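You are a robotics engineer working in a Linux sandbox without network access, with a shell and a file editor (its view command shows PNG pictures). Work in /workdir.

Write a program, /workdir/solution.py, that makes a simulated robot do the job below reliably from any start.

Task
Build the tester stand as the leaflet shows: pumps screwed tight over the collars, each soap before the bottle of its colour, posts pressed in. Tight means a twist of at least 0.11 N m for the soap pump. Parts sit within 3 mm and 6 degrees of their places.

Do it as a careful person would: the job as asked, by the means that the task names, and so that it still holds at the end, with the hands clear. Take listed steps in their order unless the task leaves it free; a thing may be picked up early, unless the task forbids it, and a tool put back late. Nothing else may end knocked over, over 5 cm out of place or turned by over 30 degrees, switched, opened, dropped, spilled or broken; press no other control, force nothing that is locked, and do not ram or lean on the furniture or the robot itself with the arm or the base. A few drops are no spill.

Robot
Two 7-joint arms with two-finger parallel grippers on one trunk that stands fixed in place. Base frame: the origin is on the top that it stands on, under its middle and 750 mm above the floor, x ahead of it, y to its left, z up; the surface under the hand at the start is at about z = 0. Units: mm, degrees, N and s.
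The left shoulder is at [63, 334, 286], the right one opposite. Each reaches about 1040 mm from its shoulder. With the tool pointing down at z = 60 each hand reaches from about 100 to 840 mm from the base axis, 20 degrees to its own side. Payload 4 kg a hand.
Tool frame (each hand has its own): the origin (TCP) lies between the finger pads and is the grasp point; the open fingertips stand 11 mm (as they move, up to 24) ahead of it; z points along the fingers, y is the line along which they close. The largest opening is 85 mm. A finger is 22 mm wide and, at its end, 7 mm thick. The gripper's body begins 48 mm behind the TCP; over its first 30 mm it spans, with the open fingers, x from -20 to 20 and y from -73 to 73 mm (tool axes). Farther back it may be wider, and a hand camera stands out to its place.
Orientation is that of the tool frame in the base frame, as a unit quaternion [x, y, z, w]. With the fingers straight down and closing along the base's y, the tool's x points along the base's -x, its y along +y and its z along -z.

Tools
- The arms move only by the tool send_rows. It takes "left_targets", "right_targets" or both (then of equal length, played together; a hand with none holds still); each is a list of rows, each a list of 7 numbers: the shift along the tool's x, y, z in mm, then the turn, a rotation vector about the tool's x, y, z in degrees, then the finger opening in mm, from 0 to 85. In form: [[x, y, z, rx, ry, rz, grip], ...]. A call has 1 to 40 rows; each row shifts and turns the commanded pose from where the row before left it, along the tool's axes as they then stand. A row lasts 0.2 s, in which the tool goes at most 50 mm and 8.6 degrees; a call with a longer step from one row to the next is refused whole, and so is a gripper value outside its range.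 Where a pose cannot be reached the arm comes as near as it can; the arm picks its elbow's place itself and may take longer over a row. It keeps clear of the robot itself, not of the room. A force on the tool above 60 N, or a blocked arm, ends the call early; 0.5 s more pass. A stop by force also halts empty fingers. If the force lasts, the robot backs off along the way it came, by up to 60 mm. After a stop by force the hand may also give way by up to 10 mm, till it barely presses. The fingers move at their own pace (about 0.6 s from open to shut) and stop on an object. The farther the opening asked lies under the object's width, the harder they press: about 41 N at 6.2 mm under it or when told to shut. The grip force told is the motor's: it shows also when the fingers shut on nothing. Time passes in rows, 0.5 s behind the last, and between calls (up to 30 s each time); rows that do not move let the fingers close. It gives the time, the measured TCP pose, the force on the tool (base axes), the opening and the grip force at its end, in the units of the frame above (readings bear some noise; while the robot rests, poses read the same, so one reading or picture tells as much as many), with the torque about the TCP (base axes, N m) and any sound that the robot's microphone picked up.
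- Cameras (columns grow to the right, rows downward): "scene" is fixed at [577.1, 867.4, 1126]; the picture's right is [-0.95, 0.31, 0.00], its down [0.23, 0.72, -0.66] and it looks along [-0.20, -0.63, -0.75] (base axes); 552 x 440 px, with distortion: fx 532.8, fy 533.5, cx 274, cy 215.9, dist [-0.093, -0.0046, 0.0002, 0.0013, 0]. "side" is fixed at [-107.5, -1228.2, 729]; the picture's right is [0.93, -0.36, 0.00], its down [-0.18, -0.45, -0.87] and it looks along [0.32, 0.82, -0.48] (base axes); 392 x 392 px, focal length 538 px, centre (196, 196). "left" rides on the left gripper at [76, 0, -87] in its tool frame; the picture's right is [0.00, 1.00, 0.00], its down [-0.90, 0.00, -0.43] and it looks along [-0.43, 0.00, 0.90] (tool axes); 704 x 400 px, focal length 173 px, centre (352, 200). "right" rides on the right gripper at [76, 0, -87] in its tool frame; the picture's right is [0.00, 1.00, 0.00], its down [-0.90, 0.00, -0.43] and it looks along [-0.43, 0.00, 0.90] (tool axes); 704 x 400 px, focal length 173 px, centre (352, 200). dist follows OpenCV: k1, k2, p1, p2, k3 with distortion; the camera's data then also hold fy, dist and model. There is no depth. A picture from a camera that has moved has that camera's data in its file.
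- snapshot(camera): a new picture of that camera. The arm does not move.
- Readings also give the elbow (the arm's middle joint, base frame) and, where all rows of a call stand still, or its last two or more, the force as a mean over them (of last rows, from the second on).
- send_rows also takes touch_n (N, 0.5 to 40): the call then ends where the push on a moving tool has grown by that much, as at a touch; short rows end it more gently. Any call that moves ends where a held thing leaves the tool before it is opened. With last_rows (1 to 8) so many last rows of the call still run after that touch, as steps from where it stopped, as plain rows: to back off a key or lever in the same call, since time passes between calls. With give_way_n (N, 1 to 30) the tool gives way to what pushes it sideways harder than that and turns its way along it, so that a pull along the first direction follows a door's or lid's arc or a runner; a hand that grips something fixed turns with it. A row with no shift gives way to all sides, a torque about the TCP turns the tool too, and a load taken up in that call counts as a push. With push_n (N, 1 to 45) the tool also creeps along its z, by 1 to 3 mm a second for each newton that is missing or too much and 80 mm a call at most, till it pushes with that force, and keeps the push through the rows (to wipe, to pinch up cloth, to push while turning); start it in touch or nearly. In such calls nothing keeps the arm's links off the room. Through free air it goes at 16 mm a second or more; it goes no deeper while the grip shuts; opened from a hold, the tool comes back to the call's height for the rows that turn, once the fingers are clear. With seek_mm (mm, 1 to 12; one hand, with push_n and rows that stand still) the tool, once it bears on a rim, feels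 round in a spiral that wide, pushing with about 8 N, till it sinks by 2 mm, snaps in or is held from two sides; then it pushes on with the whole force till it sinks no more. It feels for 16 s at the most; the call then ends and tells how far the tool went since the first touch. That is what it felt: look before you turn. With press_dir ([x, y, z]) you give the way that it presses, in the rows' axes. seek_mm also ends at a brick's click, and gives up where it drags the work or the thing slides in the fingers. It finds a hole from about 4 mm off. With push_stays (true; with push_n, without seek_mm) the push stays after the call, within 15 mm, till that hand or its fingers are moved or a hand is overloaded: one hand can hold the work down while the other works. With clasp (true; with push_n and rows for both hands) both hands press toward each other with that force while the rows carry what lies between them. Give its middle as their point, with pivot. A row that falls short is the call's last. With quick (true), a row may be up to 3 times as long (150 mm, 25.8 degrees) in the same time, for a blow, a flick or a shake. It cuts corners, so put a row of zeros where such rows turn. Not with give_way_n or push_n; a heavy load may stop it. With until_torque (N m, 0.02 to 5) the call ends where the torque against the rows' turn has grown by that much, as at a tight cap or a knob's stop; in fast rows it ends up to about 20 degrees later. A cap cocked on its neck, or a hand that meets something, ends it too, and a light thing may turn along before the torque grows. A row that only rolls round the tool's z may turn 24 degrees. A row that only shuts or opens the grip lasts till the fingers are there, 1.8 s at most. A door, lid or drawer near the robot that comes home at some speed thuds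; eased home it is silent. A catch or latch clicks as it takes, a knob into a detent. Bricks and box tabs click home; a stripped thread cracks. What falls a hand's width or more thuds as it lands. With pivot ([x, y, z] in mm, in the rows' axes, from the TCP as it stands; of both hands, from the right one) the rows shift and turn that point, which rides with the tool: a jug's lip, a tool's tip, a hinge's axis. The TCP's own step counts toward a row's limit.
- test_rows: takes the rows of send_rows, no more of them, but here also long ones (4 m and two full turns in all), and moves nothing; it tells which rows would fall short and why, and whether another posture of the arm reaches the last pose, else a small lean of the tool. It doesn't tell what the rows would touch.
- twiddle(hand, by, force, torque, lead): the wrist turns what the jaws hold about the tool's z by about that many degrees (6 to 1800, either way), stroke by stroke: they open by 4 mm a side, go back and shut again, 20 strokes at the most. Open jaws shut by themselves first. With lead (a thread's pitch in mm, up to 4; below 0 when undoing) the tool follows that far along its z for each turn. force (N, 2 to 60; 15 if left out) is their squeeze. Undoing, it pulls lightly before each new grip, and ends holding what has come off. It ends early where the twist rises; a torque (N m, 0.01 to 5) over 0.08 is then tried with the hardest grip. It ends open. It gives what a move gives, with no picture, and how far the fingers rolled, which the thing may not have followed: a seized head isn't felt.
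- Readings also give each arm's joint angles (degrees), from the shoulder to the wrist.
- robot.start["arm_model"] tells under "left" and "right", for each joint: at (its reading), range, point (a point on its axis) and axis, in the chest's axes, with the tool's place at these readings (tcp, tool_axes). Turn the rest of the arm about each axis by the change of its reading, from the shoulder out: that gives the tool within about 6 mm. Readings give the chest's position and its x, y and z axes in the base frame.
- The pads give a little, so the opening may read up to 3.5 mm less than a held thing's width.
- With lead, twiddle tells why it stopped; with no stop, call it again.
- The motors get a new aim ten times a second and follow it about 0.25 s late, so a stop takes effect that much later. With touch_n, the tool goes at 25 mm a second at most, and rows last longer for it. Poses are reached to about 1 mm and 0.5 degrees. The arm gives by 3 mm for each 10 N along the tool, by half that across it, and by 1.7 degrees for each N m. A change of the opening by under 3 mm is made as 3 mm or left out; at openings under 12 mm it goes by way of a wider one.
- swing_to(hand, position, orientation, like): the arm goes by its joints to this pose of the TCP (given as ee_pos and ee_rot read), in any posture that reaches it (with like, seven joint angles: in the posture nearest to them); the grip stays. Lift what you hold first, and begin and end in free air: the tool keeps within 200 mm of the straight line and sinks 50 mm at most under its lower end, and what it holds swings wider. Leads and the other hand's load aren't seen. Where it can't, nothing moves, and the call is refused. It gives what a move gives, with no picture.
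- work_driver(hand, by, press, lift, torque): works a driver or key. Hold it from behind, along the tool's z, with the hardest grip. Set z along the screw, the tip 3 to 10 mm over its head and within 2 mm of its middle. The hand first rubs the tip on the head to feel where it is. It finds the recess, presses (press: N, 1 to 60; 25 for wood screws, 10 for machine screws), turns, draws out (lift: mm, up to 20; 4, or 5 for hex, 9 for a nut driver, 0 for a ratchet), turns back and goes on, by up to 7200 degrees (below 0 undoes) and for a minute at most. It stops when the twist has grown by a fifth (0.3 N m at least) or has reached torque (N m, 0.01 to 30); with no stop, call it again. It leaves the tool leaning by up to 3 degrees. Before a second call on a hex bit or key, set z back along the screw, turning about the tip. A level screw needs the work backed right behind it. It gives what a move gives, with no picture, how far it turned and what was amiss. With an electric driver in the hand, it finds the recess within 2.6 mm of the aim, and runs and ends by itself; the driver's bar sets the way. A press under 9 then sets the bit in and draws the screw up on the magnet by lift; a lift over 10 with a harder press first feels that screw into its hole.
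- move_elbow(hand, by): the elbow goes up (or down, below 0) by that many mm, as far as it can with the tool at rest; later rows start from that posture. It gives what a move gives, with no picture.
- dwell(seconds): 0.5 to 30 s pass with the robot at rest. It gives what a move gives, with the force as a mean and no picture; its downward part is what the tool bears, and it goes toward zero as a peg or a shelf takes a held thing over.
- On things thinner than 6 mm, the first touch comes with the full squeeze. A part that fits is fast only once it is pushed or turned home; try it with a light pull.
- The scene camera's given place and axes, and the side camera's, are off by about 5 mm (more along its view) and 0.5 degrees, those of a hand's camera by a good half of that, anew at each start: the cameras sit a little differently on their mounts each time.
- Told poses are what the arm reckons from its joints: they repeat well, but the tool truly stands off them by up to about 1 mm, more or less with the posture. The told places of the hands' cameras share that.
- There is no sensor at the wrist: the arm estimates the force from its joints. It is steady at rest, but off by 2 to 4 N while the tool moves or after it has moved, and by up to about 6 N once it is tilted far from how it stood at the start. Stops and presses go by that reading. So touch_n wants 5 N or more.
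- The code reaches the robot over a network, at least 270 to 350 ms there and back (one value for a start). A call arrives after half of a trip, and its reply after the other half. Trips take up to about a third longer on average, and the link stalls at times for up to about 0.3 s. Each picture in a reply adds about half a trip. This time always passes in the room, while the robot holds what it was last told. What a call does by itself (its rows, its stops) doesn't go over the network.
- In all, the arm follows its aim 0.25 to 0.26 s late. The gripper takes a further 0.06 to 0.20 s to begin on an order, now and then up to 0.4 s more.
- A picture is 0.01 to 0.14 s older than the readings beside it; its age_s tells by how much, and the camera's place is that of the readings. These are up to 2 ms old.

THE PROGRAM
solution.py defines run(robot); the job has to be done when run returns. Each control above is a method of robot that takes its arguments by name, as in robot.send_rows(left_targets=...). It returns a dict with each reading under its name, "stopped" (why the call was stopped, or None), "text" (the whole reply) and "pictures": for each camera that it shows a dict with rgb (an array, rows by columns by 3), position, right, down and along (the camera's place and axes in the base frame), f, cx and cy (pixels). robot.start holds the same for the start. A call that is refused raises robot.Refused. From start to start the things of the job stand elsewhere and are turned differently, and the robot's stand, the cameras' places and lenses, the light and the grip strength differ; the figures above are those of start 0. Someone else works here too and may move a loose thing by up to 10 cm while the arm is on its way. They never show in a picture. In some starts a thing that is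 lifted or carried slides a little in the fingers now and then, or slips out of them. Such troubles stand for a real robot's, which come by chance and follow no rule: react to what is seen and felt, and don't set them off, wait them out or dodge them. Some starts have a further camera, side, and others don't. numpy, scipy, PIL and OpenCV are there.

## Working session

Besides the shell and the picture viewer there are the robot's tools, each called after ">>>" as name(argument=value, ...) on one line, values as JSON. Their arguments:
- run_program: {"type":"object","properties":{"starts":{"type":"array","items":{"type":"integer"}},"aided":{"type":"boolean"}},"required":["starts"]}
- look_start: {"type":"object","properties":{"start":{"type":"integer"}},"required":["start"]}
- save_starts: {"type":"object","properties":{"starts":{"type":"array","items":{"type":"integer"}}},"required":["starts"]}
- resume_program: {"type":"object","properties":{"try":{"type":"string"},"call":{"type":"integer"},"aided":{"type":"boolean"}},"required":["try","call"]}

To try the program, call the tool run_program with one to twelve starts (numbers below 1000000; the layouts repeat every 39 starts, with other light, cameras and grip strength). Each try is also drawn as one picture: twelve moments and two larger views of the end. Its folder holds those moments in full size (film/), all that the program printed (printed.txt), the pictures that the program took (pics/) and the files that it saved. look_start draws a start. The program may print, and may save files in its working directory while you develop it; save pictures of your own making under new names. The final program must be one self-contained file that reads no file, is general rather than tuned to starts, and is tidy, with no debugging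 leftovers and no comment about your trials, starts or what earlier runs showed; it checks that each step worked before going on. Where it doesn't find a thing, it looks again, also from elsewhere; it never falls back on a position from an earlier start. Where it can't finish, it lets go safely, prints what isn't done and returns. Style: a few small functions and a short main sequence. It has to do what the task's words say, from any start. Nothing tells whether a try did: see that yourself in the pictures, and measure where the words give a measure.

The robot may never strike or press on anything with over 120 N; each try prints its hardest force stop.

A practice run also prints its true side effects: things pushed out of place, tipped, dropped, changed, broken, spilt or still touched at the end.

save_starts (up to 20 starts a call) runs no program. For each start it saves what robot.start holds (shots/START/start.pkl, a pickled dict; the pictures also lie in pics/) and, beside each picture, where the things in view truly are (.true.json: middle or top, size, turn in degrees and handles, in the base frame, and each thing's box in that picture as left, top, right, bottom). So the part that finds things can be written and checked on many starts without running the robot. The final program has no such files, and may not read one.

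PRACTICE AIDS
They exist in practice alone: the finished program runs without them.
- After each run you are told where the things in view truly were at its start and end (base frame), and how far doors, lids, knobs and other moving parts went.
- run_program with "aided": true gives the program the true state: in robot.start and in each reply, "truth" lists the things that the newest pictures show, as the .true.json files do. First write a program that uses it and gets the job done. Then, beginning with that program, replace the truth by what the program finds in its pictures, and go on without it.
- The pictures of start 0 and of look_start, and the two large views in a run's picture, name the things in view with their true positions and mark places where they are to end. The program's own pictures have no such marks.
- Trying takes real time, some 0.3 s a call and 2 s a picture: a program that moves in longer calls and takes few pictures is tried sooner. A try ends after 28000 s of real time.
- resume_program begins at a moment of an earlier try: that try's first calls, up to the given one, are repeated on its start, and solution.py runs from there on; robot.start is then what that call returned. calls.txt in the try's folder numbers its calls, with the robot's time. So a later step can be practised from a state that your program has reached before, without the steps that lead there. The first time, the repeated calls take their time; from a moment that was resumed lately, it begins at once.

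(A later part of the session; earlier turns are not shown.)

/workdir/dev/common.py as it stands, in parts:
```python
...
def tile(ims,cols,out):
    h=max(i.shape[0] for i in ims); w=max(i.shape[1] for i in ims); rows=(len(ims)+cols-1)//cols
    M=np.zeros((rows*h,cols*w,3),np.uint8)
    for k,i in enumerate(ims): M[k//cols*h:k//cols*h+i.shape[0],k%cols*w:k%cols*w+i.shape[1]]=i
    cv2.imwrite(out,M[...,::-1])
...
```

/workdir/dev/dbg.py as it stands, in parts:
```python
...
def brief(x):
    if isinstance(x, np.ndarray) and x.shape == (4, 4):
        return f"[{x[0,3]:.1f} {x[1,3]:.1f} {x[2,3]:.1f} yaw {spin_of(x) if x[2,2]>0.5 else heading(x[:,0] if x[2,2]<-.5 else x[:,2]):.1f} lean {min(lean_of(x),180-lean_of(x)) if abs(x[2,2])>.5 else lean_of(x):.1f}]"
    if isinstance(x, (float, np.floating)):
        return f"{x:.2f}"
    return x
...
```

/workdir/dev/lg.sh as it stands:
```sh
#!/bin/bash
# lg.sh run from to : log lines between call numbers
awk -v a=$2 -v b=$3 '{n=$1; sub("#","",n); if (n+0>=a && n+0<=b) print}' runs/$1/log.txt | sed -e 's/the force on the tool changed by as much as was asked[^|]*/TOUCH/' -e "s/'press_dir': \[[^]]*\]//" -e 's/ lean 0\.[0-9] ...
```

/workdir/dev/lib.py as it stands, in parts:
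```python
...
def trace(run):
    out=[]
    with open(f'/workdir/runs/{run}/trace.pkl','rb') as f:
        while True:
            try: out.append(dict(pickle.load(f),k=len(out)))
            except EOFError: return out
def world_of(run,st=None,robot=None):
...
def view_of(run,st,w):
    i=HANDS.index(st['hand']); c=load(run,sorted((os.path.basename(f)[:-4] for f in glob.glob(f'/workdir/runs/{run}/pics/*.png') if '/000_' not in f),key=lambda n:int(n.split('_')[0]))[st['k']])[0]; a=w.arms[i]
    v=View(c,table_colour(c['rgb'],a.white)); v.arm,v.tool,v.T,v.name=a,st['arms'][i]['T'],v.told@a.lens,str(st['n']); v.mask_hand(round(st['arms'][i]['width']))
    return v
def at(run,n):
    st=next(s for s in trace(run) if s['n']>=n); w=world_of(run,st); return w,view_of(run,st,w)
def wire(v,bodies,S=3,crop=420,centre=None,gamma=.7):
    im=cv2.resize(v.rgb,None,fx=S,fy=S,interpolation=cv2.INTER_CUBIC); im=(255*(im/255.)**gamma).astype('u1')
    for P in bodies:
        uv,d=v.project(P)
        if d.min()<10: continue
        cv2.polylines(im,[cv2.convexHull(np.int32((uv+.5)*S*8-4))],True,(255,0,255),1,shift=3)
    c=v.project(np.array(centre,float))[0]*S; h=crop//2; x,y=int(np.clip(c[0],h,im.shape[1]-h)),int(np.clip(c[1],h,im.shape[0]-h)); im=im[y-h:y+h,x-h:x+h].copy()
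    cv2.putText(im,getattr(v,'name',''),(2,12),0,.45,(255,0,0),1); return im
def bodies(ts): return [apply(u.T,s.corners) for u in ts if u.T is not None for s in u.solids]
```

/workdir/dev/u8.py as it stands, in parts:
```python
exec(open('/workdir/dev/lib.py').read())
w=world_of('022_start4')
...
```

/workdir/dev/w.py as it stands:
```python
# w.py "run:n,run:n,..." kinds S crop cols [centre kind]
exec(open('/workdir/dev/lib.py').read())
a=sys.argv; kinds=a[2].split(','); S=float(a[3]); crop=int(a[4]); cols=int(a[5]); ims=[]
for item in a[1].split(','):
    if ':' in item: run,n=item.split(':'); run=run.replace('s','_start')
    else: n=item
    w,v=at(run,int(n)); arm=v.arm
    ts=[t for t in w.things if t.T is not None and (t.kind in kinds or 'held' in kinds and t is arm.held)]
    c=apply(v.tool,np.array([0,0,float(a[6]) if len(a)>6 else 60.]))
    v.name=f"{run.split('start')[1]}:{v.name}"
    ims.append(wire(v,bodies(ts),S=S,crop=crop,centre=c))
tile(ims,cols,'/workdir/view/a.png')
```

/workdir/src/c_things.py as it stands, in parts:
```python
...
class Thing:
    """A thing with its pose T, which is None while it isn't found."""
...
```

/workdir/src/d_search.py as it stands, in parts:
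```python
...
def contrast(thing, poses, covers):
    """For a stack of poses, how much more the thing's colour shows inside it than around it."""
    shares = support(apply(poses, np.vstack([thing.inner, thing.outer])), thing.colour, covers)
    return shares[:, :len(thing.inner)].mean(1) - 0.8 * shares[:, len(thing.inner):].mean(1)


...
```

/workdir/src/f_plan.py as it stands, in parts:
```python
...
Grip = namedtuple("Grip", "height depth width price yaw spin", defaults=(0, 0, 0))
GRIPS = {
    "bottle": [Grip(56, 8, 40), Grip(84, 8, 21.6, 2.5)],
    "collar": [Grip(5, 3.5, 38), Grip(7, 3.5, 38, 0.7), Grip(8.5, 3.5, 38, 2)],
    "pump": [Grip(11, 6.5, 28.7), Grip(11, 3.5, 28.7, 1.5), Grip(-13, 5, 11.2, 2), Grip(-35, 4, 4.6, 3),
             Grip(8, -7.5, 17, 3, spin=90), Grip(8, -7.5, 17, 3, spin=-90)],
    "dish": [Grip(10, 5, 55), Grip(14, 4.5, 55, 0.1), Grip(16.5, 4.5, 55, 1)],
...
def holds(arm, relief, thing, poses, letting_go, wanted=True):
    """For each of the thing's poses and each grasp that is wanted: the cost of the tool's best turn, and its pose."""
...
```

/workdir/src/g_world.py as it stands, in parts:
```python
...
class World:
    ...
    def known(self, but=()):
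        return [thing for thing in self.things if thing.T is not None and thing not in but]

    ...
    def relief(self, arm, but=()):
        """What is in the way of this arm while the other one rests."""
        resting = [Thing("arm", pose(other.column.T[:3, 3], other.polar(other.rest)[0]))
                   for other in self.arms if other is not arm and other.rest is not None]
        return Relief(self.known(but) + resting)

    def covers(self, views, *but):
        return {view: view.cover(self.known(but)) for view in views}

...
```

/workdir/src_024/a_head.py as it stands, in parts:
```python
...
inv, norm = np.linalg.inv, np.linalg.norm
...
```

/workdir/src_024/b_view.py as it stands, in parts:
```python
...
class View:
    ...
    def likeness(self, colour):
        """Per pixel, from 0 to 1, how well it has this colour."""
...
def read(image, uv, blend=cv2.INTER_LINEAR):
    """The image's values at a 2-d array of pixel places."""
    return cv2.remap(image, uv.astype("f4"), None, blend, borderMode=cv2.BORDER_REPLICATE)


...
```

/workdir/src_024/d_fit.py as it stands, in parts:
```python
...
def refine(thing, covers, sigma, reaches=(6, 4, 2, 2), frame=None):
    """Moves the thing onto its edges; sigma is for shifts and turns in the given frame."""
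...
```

View /workdir/view/a.png

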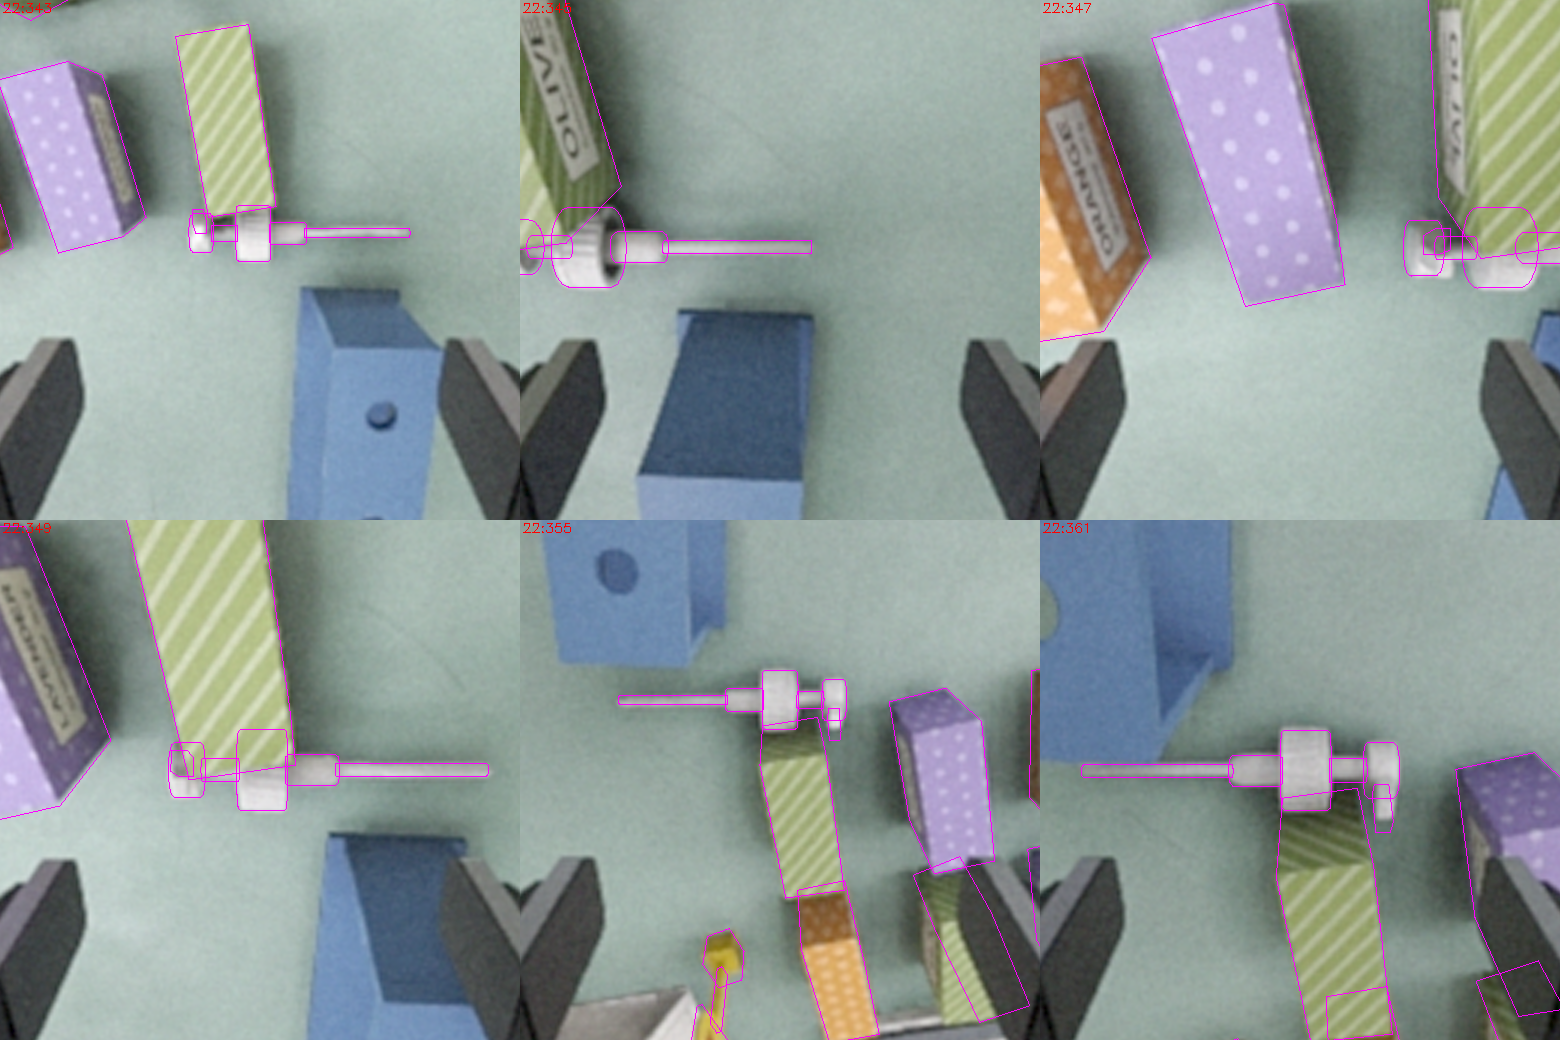

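```bash
cd /workdir; cat > dev/t30.py <<'E'
exec(open('/workdir/dev/lib.py').read())
run,n,x,y=sys.argv[1].replace('s','_start'),int(sys.argv[2]),float(sys.argv[3]),float(sys.argv[4])
w,v=at(run,n)
p=min([t for t in w.known() if t.kind=='pump'],key=lambda t:norm(t.T[:2,3]-[x,y]))
print(brief(p.T))
TILTS=np.array([-135,-120,-105,-90,-70,-55,-45,45,55,70,90,105,120,135])
GRIPS['pump']=GRIPS['pump']+[Grip(-50,4,4.6,3),Grip(-64,4,4.6,3),Grip(-70,4,4.6,3),Grip(38,4,20,3),Grip(42,4,20,3)]
for arm in w.arms:
    c,T=holds(arm,w.relief(arm,[p]),p,[p.T],False)
    c=c.reshape(-1,len(TILTS)); T=T.reshape(-1,len(TILTS),4,4)
    for g,r,t in zip(GRIPS['pump'],c,T): print(arm.hand,g.height,g.width,r, np.degrees(np.arcsin(t[r.argmin()][2,1])).round())
E
python3 dev/t30.py 025s22 361 452 448;  python3 dev/t30.py 025s22 141 302 330 | head -12;  dev/lg.sh 025_start22 150 215 200 | grep -E "STEP|plan"
```

```text
[453.1 448.5 13.6 yaw 168.6 lean 89.9]
left 11 28.7 [inf inf inf inf inf inf inf inf inf inf inf inf inf inf] 0.0
left 11 28.7 [inf inf inf inf inf inf inf inf inf inf inf inf inf inf] 0.0
left -13 11.2 [inf inf inf inf inf inf inf inf inf inf inf inf inf inf] 0.0
left -35 4.6 [inf inf inf inf inf inf inf inf inf inf inf inf inf inf] 0.0
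left 8 17 [inf inf inf inf inf inf inf inf inf inf 3.7 inf inf inf] 0.0
left 8 17 [inf inf inf inf inf inf inf inf inf inf 3.8 inf inf inf] -0.0
left -50 4.6 [inf inf inf inf inf inf inf inf inf inf inf inf inf inf] 0.0
left -64 4.6 [inf 5.  inf inf inf inf inf inf inf inf inf inf 3.1 inf] 0.0
left -70 4.6 [inf 5.1 4.7 inf inf inf inf inf inf inf inf 4.3 2.9 inf] -12.0
left 38 20 [inf inf inf inf inf inf inf inf inf inf inf inf inf inf] 0.0
left 42 20 [inf inf inf inf inf inf inf inf inf inf inf inf inf inf] 0.0
right 11 28.7 [inf inf inf inf inf inf inf inf inf inf inf inf inf inf] 0.0
right 11 28.7 [inf inf inf inf inf inf inf inf inf inf inf inf inf inf] 0.0
right -13 11.2 [inf inf inf inf inf inf inf inf inf inf inf inf inf inf] 0.0
right -35 4.6 [inf inf inf inf inf inf inf inf inf inf inf inf inf inf] 0.0
right 8 17 [inf inf inf inf inf inf inf inf inf inf inf inf inf inf] 0.0
right 8 17 [inf inf inf inf inf inf inf inf inf inf inf inf inf inf] 0.0
right -50 4.6 [inf inf inf inf inf inf inf inf inf inf inf inf inf inf] 0.0
right -64 4.6 [inf inf inf inf inf inf inf inf inf inf inf inf inf inf] 0.0
right -70 4.6 [inf inf inf inf inf inf inf inf inf inf inf inf inf inf] 0.0
right 38 20 [inf inf inf inf inf inf inf inf inf inf inf inf inf inf] 0.0
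right 42 20 [inf inf inf inf inf inf inf inf inf inf inf inf inf inf] 0.0
[302.4 329.9 10.9 yaw 115.1 lean 88.5]
left 11 28.7 [inf inf inf inf inf inf inf inf inf inf inf inf inf inf] -0.0
left 11 28.7 [inf inf inf inf inf inf inf inf inf inf inf inf inf inf] -0.0
left -13 11.2 [inf 5.9 4.6 4.4 inf inf inf inf inf inf 4.3 4.1 3.8 inf] -0.0
left -35 4.6 [inf 4.3 3.  2.8 inf inf inf inf inf inf 2.7 2.3 inf inf] -0.0
left 8 17 [inf inf inf inf inf inf inf inf inf inf 4.3 inf inf inf] 1.0
left 8 17 [inf inf inf inf inf inf inf inf inf inf 2.4 inf inf inf] -1.0
left -50 4.6 [inf inf 2.9 2.7 inf inf inf inf inf inf 2.6 2.7 inf inf] 12.0
left -64 4.6 [inf inf 2.9 2.6 inf inf inf inf inf inf 2.9 inf inf inf] -12.0
left -70 4.6 [inf inf 2.9 2.6 inf inf inf inf inf inf 2.8 inf inf inf] -12.0
left 38 20 [inf inf 2.9 3.2 3.5 inf 4.1 inf inf 3.7 3.1 2.8 2.7 3.3] -0.0
left 42 20 [inf inf 3.7 3.2 3.5 inf 4.  inf inf 3.7 3.1 3.4 2.7 3.3] -0.0
#157 t435 STEP pump at [-106, 19] [65.0 -150.0 14.4 yaw 0.0 lean 90.0] [inf 3.1 7. ] inf None
#159 t446 plan pump [65.9 -152.2 12.7 yaw 0.3 lean 90.3] 2.87 left [86.8 -152.1 26.5 yaw -179.7 lean 35.3] [392.4 -169.3 119.3 yaw 169.0 lean 55.0] 28.70
#164 t456 plan pump [65.7 -152.1 14.3 yaw 0.5 lean 89.7] 2.81 left [88.7 -151.8 26.4 yaw -179.5 lean 44.7] [394.2 -169.7 121.5 yaw 169.0 lean 45.0] 28.70
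```

```bash
cd /workdir; grep -n "STEP dish" runs/025_start7/log.txt | cut -c1-120; grep -h "sits dish" runs/025_start*/log.txt | cut -c1-150; for s in 6 7 8 13 14 15 16 17 18 20 22; do awk '/STEP/{k=$5 $6} / short /{if (k ~ /dish/) printf "%s ", $5 "/" $6 "(" $7 $8 $9 $10 ")"}' runs/025_start$s/log.txt; echo; done
```

```text
671:#427 t1440 c112 STEP dish at [-106, -62] [191.3 -132.7 0.0 yaw 162.7 lean 0.0]  [0.3 1.  0.2] inf None
700:#444 t1480 c119 STEP dish at [-34, -62] [320.6 -302.7 0.0 yaw 38.0 lean 0.0]  [0.3 1. ] inf None
729:#461 t1524 c124 STEP dish at [38, -62] [306.5 -473.0 0.0 yaw 20.4 lean 0.0]  [1.] inf None
#462 t1618 c124 sits dish 1.00 ERR [0.4 0.9 1.1] tilt 0 0.49 1.73 0.23 [ 0.8 -1.   1.1]
#479 t1666 c130 sits dish 1.00 ERR [-0.   1.   0.8] tilt 0 0.50 1.29 0.28 [ 0.7 -0.7  0.8]
#519 t1772 c142 sits dish 1.00 ERR [-0.5 -1.4  0.6] tilt 0 0.50 1.21 0.32 [ 1.1 -0.2  0.6]
#429 t1474 c105 sits dish 1.00 ERR [0.  0.2 1.5] tilt 0 0.48 1.92 0.44 [-1.  -0.8  1.5]
#446 t1519 c111 sits dish 1.00 ERR [-1.3 -0.   1.7] tilt 0 0.47 1.92 0.47 [-0.4 -0.9  1.7]
#464 t1564 c118 sits dish 1.00 ERR [-0.6 -0.4  1.8] tilt 0 0.46 1.85 0.36 [-0.3 -0.4  1.8]
#452 t1510 c122 sits dish 1.00 ERR [-0.7 -1.4  1.7] tilt 0 0.49 2.04 0.25 [ 0.6 -0.9  1.7]
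#470 t1563 c129 sits dish 1.00 ERR [-0.1  0.9  1.3] tilt 0 0.47 2.05 0.44 [-1.3 -1.   1.3]
#488 t1611 c132 sits dish 0.80 ERR [-0.4  1.5  1. ] tilt 0 0.24 2.58 0.81 [ 1.  -2.3  1. ]
#473 t1588 c126 sits dish 0.98 ERR [ 0.8 -0.6  0.5] tilt 5 0.48 2.68 0.08 [-0.9 -0.5  2.5]
#490 t1631 c132 sits dish 1.00 ERR [-0.8 -0.3  1.4] tilt 0 0.46 2.00 0.23 [-1.  -1.1  1.4]
#507 t1677 c137 sits dish 1.00 ERR [-0.9 -0.   1.6] tilt 0 0.46 2.22 0.12 [-0.8 -1.2  1.6]
#422 t1429 c110 sits dish 1.00 ERR [-0.2 -0.2  1.5] tilt 0 0.46 1.98 0.28 [-0.9 -1.   1.5]
#439 t1474 c115 sits dish 1.00 ERR [-1.1 -0.6  1.5] tilt 0 0.48 1.80 0.35 [-0.5 -0.7  1.5]
#458 t1530 c122 sits dish 1.00 ERR [-0.2  0.1 -1.2] tilt 6 0.49 1.82 0.73 [ 0.3 -0.1  1.8]
#428 t1423 c112 sits dish 1.00 ERR [1.1 0.1 1.2] tilt 0 0.49 1.68 0.18 [-0.5 -1.1  1.2]
#445 t1465 c118 sits dish 1.00 ERR [ 0.3 -0.   0.5] tilt 0 0.49 3.02 0.36 [-0.5 -3.   0.5]
#463 t1520 c123 sits dish 1.00 ERR [-0.1  1.   1. ] tilt 0 0.50 1.16 0.42 [ 0.5 -0.4  1. ]
#433 t1468 c121 sits dish 1.00 ERR [0.  0.7 0.9] tilt 0 0.48 1.20 0.47 [-0.7 -0.3  0.9]
#450 t1509 c127 sits dish 1.00 ERR [-1.6  0.5  1.9] tilt 0 0.48 2.03 0.28 [-0.6 -0.5  1.9]
#467 t1553 c133 sits dish 1.00 ERR [-1.3  1.2  1.7] tilt 0 0.46 1.91 0.41 [ 0.3 -0.8  1.7]
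#390 t1278 c150 sits dish 1.00 ERR [ 0.9 -1.2  0.9] tilt 0 0.49 1.42 0.17 [-0.9 -0.6  0.9]
#408 t1329 c156 sits dish 1.00 ERR [0.3 0.7 1.1] tilt 0 0.47 1.89 0.25 [ 1.3 -0.7  1.1]
#425 t1369 c161 sits dish 1.00 ERR [0.2 0.6 1.2] tilt 0 0.47 1.73 0.31 [ 1.1 -0.5  1.2]
#455 t1525 c118 sits dish 1.00 ERR [-0.1  1.4  0.7] tilt 0 0.49 1.00 0.35 [-0.1 -0.7  0.7]
#476 t1570 c124 sits dish 1.00 ERR [0.5 0.3 0.2] tilt 0 0.49 0.61 0.24 [0.4 0.4 0.2]
#493 t1612 c129 sits dish 1.00 ERR [-1.5 -0.8  0.6] tilt 0 0.45 0.76 0.40 [ 0.3 -0.2  0.6]
#444 t1480 c117 sits dish 1.00 ERR [ 0.1 -0.3 -1. ] tilt 7 0.47 2.10 0.54 [-0.4 -0.2  2. ]
#461 t1524 c123 sits dish 1.00 ERR [-0.6 -0.9  2. ] tilt 0 0.48 2.90 0.28 [ 0.3 -2.1  2. ]
#479 t1576 c128 sits dish 1.00 ERR [-1.8 -0.3  1.4] tilt 0 0.47 1.82 0.33 [ 1.  -0.7  1.4]
#410 t1365 c114 sits dish 1.00 ERR [-0.7  0.8  1.2] tilt 0 0.47 1.76 0.58 [ 0.1 -1.4  1.2]
#428 t1421 c121 sits dish 1.00 ERR [-0.2  0.3  1.8] tilt 0 0.49 2.15 0.06 [-0.  -1.2  1.8]
#445 t1464 c126 sits dish 1.00 ERR [-1.   0.6  2. ] tilt 0 0.49 2.22 0.26 [ 0.4 -1.   2. ]
0.30/0.20([0.2-0.2]) -1.80/-1.80([1.-0.9]) 0.80/0.80([-0.2-0.7]) 
2.61/2.51([-1.-0.7]) 0.00/-0.20([-0.1-0.6]) -0.20/-0.30([-0.50.8]) 
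-0.10/-0.20([0.1-0.8]) -0.10/-0.30([-0.1-0.3]) 1.90/1.80([-0.60.9]) 
-0.00/-0.10([-0.40.1]) -0.00/-0.00([0.30.2]) 4.24/0.34([0.8-1.2]) 
4.80/2.30([-1.20.1]) 0.10/-0.10([0.30.2]) -0.30/-0.40([0.50.4]) 
4.50/0.00([-0.10.]) 0.70/-0.20([-0.7-0.]) 4.30/2.30([-0.8-1.6]) 
2.10/2.00([-1.10.]) -0.00/-0.20([-0.10.8]) -0.30/-0.40([-0.10.3]) 
0.30/0.20([-0.10.4]) -0.00/-0.10([0.70.5]) 2.40/2.10([-0.40.4]) 
0.00/-0.20([-0.1.]) -0.20/-0.40([0.30.8]) 0.20/0.00([0.1-0.3]) 
4.10/2.30([-0.10.2]) 0.30/0.20([0.70.1]) 0.10/0.00([0.50.1]) 
-0.30/-0.30([-0.-0.6]) -0.00/-0.10([0.3-0.4]) 2.05/1.85([0.50.3]) 
```

```bash
cd /workdir; dev/lg.sh 025_start15 556 620 190
```

```text
 556 t1798 r [376.3 -225.3 69.6 yaw 48.5 lean 5.2] w47.2 F[ 0.2 -1.1 -0.4] q3 2 q7 26 
 557 t1800 r [376.8 -224.4 126.0 yaw 48.5 lean 5.1] w47.2 F[ 2.4 -0.7 -0.1] q3 2 q7 26 
 558 r look
#558 t1800 track 0.74 [-0.1 -0. ] ERR [ 1.2 0.8 -0. ] tilt 0 -0.05
#558 t1800 sits holder 0.87 ERR [ 0.3 -0.2 28.5] tilt 0 0.72 0.23 2.04 [-1.7 1.2 0.1]
#558 t1800 STEP post at [-100, 79] [436.9 105.8 4.0 yaw 88.1] [0.1 0.1] inf None
 559 t1807 r [437.0 105.5 273.6 yaw 87.7] w85.0 F[ 1.8 -1.5 -0.7] q3 -10 q7 35 
 560 r look
#560 t1807 find post 0.18 [437.2 103.5 4.0 yaw 87.0] moved 2.32 1
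#560 t1807 plan post [437.2 103.2 4.0 yaw 86.5] 0.05 right [437.2 103.2 143.2 yaw 86.5] [424.5 -10.0 149.2 yaw 93.2] 16
 561 t1810 r [508.0 98.9 218.0 yaw 86.9] w85.0 F[ 1.3 -0.1 0.6] q3 -9 q7 40 
 562 r look
 563 t1813 r [366.8 108.1 193.2 yaw 86.9] w85.0 F[ 1.4 0. -1. ] q3 -11 q7 27 
 564 r look
 565 t1816 r [437.5 102.4 193.2 yaw 85.9] w85.0 F[ 1.7 -1.1 -0.3] q3 -10 q7 32 
 566 r look
#566 t1816 find post 0.10 [461.0 -151.6 13.8 yaw 94.1 lean 91.1] moved 256.01 9
#566 t1816 plan post [460.5 -151.2 13.1 yaw 94.0 lean 91.0] inf None None None None
#566 t1816 TROUBLE post at [-100, 79] no hand gets at the post 
 567 t1818 r [437.4 102.6 193.4 yaw 86.0] w85.0 F[ 1.7 -1.1 -0.1] q3 -10 q7 32 
 568 t1820 r [437.5 103.2 253.4 yaw 86.0] w85.0 F[ 1.1 -1.2 -1.6] q3 -10 q7 33 
#568 t1820 STEP post at [-100, 79] [438.3 150.8 4.0 yaw 89.6] [inf 0.1] inf None
 569 t1824 r [438.1 150.1 273.1 yaw 89.6] w85.0 F[ 0.7 -1. -0.9] q3 -11 q7 34 
 570 r look
#570 t1824 find post 0.15 [438.9 149.7 4.0 yaw 88.5] moved 1.20 1
#570 t1824 plan post [438.9 149.6 4.0 yaw 88.0] 0.05 right [438.9 149.6 143.2 yaw 88.0] [424.5 -10.0 149.2 yaw 93.2] 16
 571 t1827 r [508.9 147.9 217.4 yaw 88.1] w85.0 F[ 1.5 -0.7 -0.3] q3 -10 q7 38 
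 572 r look
 573 t1830 r [368.3 151.5 193.9 yaw 88.1] w85.0 F[ 1.2 -1.3 -1.2] q3 -10 q7 26 
 574 r look
 575 t1833 r [439.4 149.3 192.6 yaw 88.2] w85.0 F[ 1.6 -1.7 -0.1] q3 -10 q7 33 
 576 r look
#576 t1833 find post 0.12 [438.4 150.5 4.0 yaw 87.3] moved 1.01 9
#576 t1833 plan post [438.5 149.9 4.0 yaw 87.6] 0.05 right [438.5 149.9 143.2 yaw 87.6] [424.5 -10.0 149.2 yaw 93.2] 16
 577 t1836 r [439.3 149.1 192.7 yaw 88.2] w25.7 F[ 1.4 -1.1 -0.6] q3 -10 q7 33 
 578 t1839 r T8 [438.5 150.8 143.9 yaw 87.7] w25.7 F[ 0. -1.5 -0.4] q3 -9 q7 32 
 579 t1840 r [438.4 150.7 143.8 yaw 87.7] w16.0 F[-0.1 -1.5 -0.2] q3 -9 q7 32 
 580 t1846 r T9 [438.4 150.4 242.8 yaw 87.7] w16.0 F[ 1.7 -0.6 -1.4] q3 -10 q7 32 
 581 t1849 r [424.1 -6.1 233.5 yaw 92.8 lean 1.7] w16.0 F[2.1 4.4 1.8] q3 -13 q7 46 
 582 r look
#582 t1849 hold post 0.29 [-0. -0. 3.7] 0.02
#582 t1849 track 0.60 [3.2 0.6] ERR [ 2. -2.4 -0. ] tilt 0 -0.18
 583 t1852 r T8 [425.2 -15.3 210.9 yaw 93.5] w16.0 F[1.6 0.7 1.1] q3 -13 q7 47 stopped in row 9 (right hand): TOUCH
 584 r look
#584 t1852 hold post 0.23 [-0. -0. -3.8] 0.00
#584 t1852 track 0.49 [-0.3 0.1] ERR [ 2.1 -2.2 -0. ] tilt 0 -0.05
 585 t1854 r T6 [425.5 -13.5 210.0 yaw 92.8] w16.0 F[ 1.9 1.5 -0.1] q3 -13 q7 46 stopped in row 4 (right hand): TOUCH
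 586 t1856 r {'push_n': 10} [426.0 -14.2 209.6 yaw 92.9] w16.0 F[-0.7 -0.8 8.7] q3 -13 q7 46 
#586 t1856 short 63.91 63.51 [ 0.4 -1.5]
 587 t1858 r T9 [426.1 -13.7 210.0 yaw 93.0] w16.0 F[ 0. 0.4 -0.1] q3 -13 q7 46 stopped in row 3 (right hand): TOUCH
#587 t1858 TROUBLE post at [-100, 79] the post does not come up 
 588 t1861 r T9 [426.1 -11.7 256.1 yaw 92.8] w16.0 F[-0.1 1.5 0.3] q3 -13 q7 46 
 589 t1864 r [279.9 154.2 172.5 yaw 59.9] w16.0 F[ 0.3 -0.6 -0.3] q3 -7 q7 -9 
 590 r look
#590 t1864 hold post 0.25 [-0. 0. -2.6] 0.00
 591 t1868 r T6 [280.8 155.3 127.8 yaw 59.9] w16.0 F[ 1. -1.9 -0.9] q3 -7 q7 -10 
 592 t1869 r [280.7 155.3 128.1 yaw 59.9] w22.6 F[ 1.2 -1.8 -0.5] q3 -7 q7 -10 
 593 t1871 r [280.1 155.9 188.8 yaw 59.9] w22.6 F[ 1.1 -1.4 -0.8] q3 -7 q7 -9 
 594 t1872 r [280.2 155.9 188.5 yaw 59.9] w30.8 F[ 1.2 -1.3 -0.6] q3 -7 q7 -9 
 595 t1874 r [280.3 155.6 248.7 yaw 59.9] w30.8 F[ 1.6 -1.3 -0.9] q3 -8 q7 -9 
#595 t1874 STEP post at [-100, 79] [280.0 155.0 0.0 yaw 60.0] [inf 0.2] inf None
 596 t1878 r [280.2 154.7 268.5 yaw 59.9] w85.0 F[ 1.4 -1.2 -1.4] q3 -8 q7 -9 
 597 r look
#597 t1878 find post 0.38 [268.8 73.5 7.8 yaw 64.2 lean 90.8] moved 82.66 7
#597 t1878 plan post [268.9 73.8 9.2 yaw 64.2 lean 91.3] 9.32 left [324.9 190.2 30.1 yaw -116.0 lean 21.3] [401.7 -14.7 138.7 yaw 3.0 lean 110.0] 22
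 598 t1887 r [166.9 -715.6 344.8 yaw -74.9] w85.0 F[ 2.3 -0.7 0.2] q3 44 q7 10 
 599 t1895 l [260.6 220.8 79.0 yaw -116.0 lean 21.4] w85.0 F[ 0.7 0.4 -2.7] q3 -35 q7 120 
 600 l look
 601 t1898 l [388.3 160.0 124.2 yaw -116.1 lean 21.3] w85.0 F[ 0.1 -0.2 -0.3] q3 -32 q7 106 
 602 l look
 603 t1900 l [324.7 190.0 115.0 yaw -116.2 lean 21.4] w85.0 F[-0.1 0.3 0.1] q3 -36 q7 112 
 604 l look
#604 t1900 find post 0.35 [267.5 72.0 9.5 yaw 64.4 lean 90.6] moved 2.27 1
#604 t1900 plan post [267.6 72.0 9.3 yaw 64.4 lean 90.4] 8.55 left [323.5 188.1 32.3 yaw -115.5 lean 20.4] [401.7 -14.7 138.7 yaw 3.0 lean 110.0] 22
 605 t1903 l [324.6 190.0 115.0 yaw -116.1 lean 21.3] w32.4 F[ 0. 0.2 -0.1] q3 -36 q7 112 
 606 t1907 l T8 [323.1 188.7 30.9 yaw -115.7 lean 20.4] w32.4 F[ 1.5 0.3 -1. ] q3 -28 q7 111 
 607 t1909 l [323.3 188.8 31.1 yaw -115.7 lean 20.3] w21.8 F[ 1.3 0.2 -0.5] q3 -28 q7 111 
 608 t1915 l T9 [324.1 188.6 130.5 yaw -115.7 lean 20.3] w21.8 F[ 1.7 0.4 -1.5] q3 -34 q7 111 
 609 t1922 l [404.2 -13.2 202.9 yaw 3.3 lean 110.2] w21.8 F[-0.2 0.5 0. ] q3 -26 q7 19 
 610 l look
#610 t1922 hold post 0.55 [0.1 0. 0.5] -0.13
#610 t1922 track 0.91 [-1.4 -3.7] ERR [-1.8 -1.3 -0. ] tilt 0 0.05
 611 t1925 l T8 [399.3 -13.5 173.0 yaw 2.8 lean 109.8] w21.8 F[ 0.9 1.7 -1.1] q3 -24 q7 13 
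 612 l look
#612 t1925 hold post 0.33 [0. 0.1 0.5] -0.02
#612 t1925 track 1.00 [-0.2 -0. ] ERR [-1.8 -1.1 -0. ] tilt 0 -0.01
 613 t1928 l T6 [399.4 -13.1 163.4 yaw 3.3 lean 109.7] w21.8 F[ 1.3 1.2 -0.4] q3 -24 q7 13 stopped in row 7 (left hand): TOUCH
 614 t1930 l {'push_n': 10} [399.2 -13.0 142.7 yaw 3.3 lean 109.7] w21.8 F[ 0.9 0.9 -0.4] q3 -23 q7 10 
 615 t1931 l {'push_n': 10} [399.2 -13.1 141.5 yaw 3.4 lean 109.5] w21.8 F[-1.6 2.5 9.7] q3 -23 q7 9 
#615 t1931 short 24.16 2.26 [0.2 0.2]
 616 t1933 l {'push_n': 28} [400.6 -12.9 140.8 yaw 3.4 lean 108.2] w21.8 F[-3. 3.2 27. ] q3 -22 q7 8 
 617 t1935 l {'push_n': 40} [401.1 -13.1 140.0 yaw 3.7 lean 106.9] w21.8 F[-4.2 5.3 39.8] q3 -21 q7 7 
 618 t1937 l [400.7 -15.5 134.0 yaw 3.2 lean 110.2] w28.9 F[-0.8 0.6 28.9] q3 -23 q7 9 
 619 t1939 l [398.3 -14.4 178.7 yaw 3.2 lean 109.8] w28.9 F[ 0.5 0.4 -1.7] q3 -24 q7 15 
#619 t1939 STEP post at [100, 79] [460.5 -151.2 13.1 yaw 94.0 lean 91.0] [inf] inf None
#619 t1939 TROUBLE post at [100, 79] no hand gets at the post 
 620 t1944 l [398.4 -14.4 178.6 yaw 3.2 lean 109.8] w36.7 F[ 0.5 0.5 -1.7] q3 -24 q7 15 
```

```bash
cd /workdir; python3 dev/w.py 025s15:560,566,576,582,584,590 post,pump,bottle,rack,base,leaflet 2 640 3 100; python3 - <<'E'
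exec(open('/workdir/dev/lib.py').read())
w,v=at('025_start15',582)
for t in w.known():
    if norm((t.centre-[424,-10,0])[:2])<260: print(t,brief(t.T))
E
```

```text
base [351.2 -114.2 0.0 yaw -86.8 lean 0.0]
leaflet [591.8 -43.9 0.0 yaw -1.1 lean 0.0]
rack [440.3 209.0 0.0 yaw 88.3 lean 0.0]
post [460.5 -151.2 13.1 yaw 94.0 lean 91.0]
post [425.8 -3.1 93.7 yaw 92.8 lean 1.7]
yellow bottle [364.0 -7.7 12.0 yaw -86.8 lean 0.0]
pink bottle [368.4 -79.2 12.0 yaw -86.8 lean 0.0]
teal bottle [372.5 -150.8 12.0 yaw -86.8 lean 0.0]
dish [286.7 -83.7 12.0 yaw -86.8 lean 0.0]
dish [290.4 -155.7 12.0 yaw -86.8 lean 0.0]
dish [282.7 -12.0 12.0 yaw -86.8 lean 0.0]
holder [376.3 -225.0 12.0 yaw -86.8 lean 0.0]
yellow soap [282.7 -12.0 17.0 yaw -86.8 lean 0.0]
pink soap [286.7 -83.7 17.0 yaw -86.8 lean 0.0]
teal soap [290.4 -155.7 17.0 yaw -86.8 lean 0.0]
collar [364.2 -7.4 82.0 yaw -86.8 lean 0.0]
collar [372.4 -151.0 82.0 yaw -86.8 lean 0.0]
collar [368.2 -78.9 82.0 yaw -86.8 lean 0.0]
pump [364.0 -7.7 92.4 yaw 168.4 lean 0.0]
pump [372.5 -150.8 92.5 yaw 163.9 lean 0.0]
pump [368.4 -79.2 92.5 yaw 165.8 lean 0.0]
```

View /workdir/view/a.png

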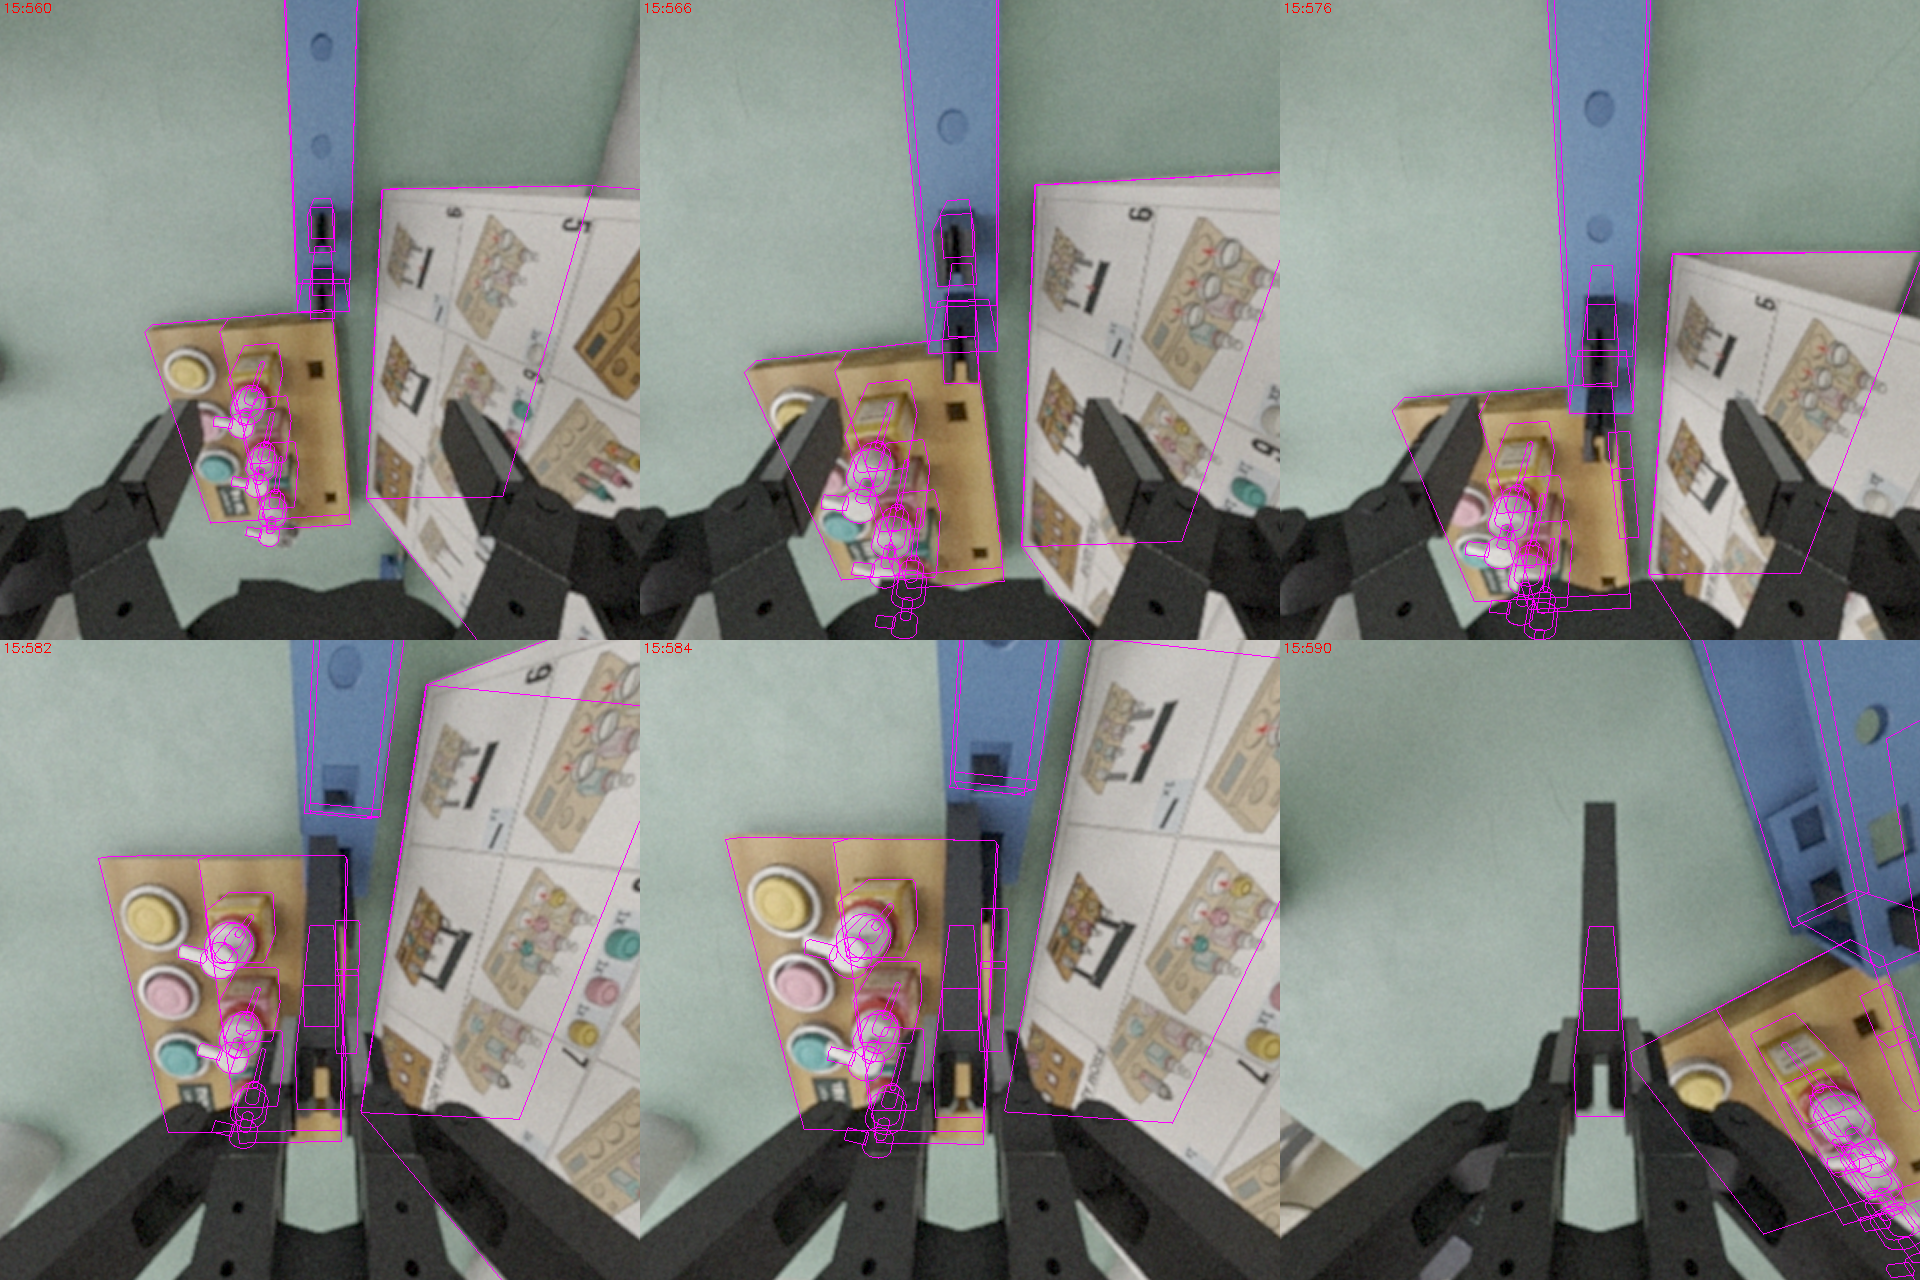

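```bash
cd /workdir; grep -h "find post" runs/025_start*/log.txt | awk '{printf "%s(%s) ", $6, $NF}'; echo; cat > dev/t31.py <<'E'
exec(open('/workdir/dev/lib.py').read())
ims=[]
for run,ns in (('025_start15',(562,564,566)),('025_start15',(572,574,576))):
    tr=trace(run); sts=[next(s for s in tr if s['n']>=n) for n in ns]; w=world_of(run,sts[-1]); vs=[view_of(run,s,w) for s in sts]
    p=min([t for t in w.known() if t.kind=='post'],key=lambda t:norm((t.T-vs[-1].tool)[:2,3]))
    cov=w.covers(vs,p)
    for v in vs:
        t=Thing('post',p.T); m=refine(t,{v:cov[v]},[4,4,0,0,0,6],(8,5,3,2,2)); print(v.name,m,contrast(t,t.T[None],{v:cov[v]}),brief(t.T))
        ims.append(wire(v,bodies([p]),S=4,crop=480,centre=p.centre+[0,0,30]))
        rgb=v.rgb; v.rgb=np.dstack([v.likeness('black')*255,v.likeness('black')*255,(cov[v]>100)*120]).astype('u1'); ims.append(wire(v,bodies([p]),S=4,crop=480,centre=p.centre+[0,0,30])); v.rgb=rgb
    t=Thing('post',p.T); m=refine(t,cov,[4,4,0,0,0,6],(8,5,3,2,2)); print(m,contrast(t,t.T[None],cov),brief(t.T))
tile(ims,4,'/workdir/view/a.png')
E
python3 dev/t31.py
```

```text
0.18(4) 0.16(4) 0.22(1) 0.20(1) 0.18(1) 0.16(1) 0.17(4) 0.19(4) 0.24(1) 0.15(1) 0.28(1) 0.22(1) 0.19(4) 0.16(4) 0.18(1) 0.10(9) 0.15(1) 0.12(9) 0.38(7) 0.35(1) 0.23(4) 0.20(4) 0.34(1) 0.20(1) 0.17(1) 0.11(7) 0.28(4) 0.22(4) 0.22(1) 0.16(1) 0.25(1) 0.22(1) 0.21(4) 0.20(4) 0.23(1) 0.21(1) 0.16(1) 0.11(7) 0.16(4) 0.12(4) 0.14(1) 0.12(9) 0.15(6) 0.13(1) 0.18(4) 0.15(4) 0.25(1) 0.18(1) 0.21(6) 0.09(8) 0.13(1) 0.25(4) 0.20(4) 0.14(1) 0.14(8) 0.18(1) 0.17(1) 0.18(4) 0.18(4) 0.17(6) 0.09(9) 0.13(1) 0.13(1) 0.21(1) 0.24(4) 0.26(4) 0.20(1) 0.15(1) 0.19(4) 0.19(1) 
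562 0.5118524128778114 [0.3] [436.5 104.5 4.0 yaw 80.5 lean 0.0]
564 0.5316168489555518 [0.1] [437.3 105.1 4.0 yaw 86.3 lean 0.0]
566 0.3841700352608196 [0.3] [436.9 103.0 4.0 yaw 88.2 lean 0.0]
0.3503121139442587 [0.3] [437.1 104.9 4.0 yaw 88.3 lean 0.0]
572 0.4934439632509436 [0.3] [440.3 152.5 4.0 yaw 80.6 lean 0.0]
574 0.41868463878830275 [0.2] [438.4 151.4 4.0 yaw 87.9 lean 0.0]
576 0.4779077112507909 [0.3] [438.3 148.6 4.0 yaw 87.7 lean 0.0]
0.44081355921976956 [0.3] [438.4 150.5 4.0 yaw 87.3 lean 0.0]
```

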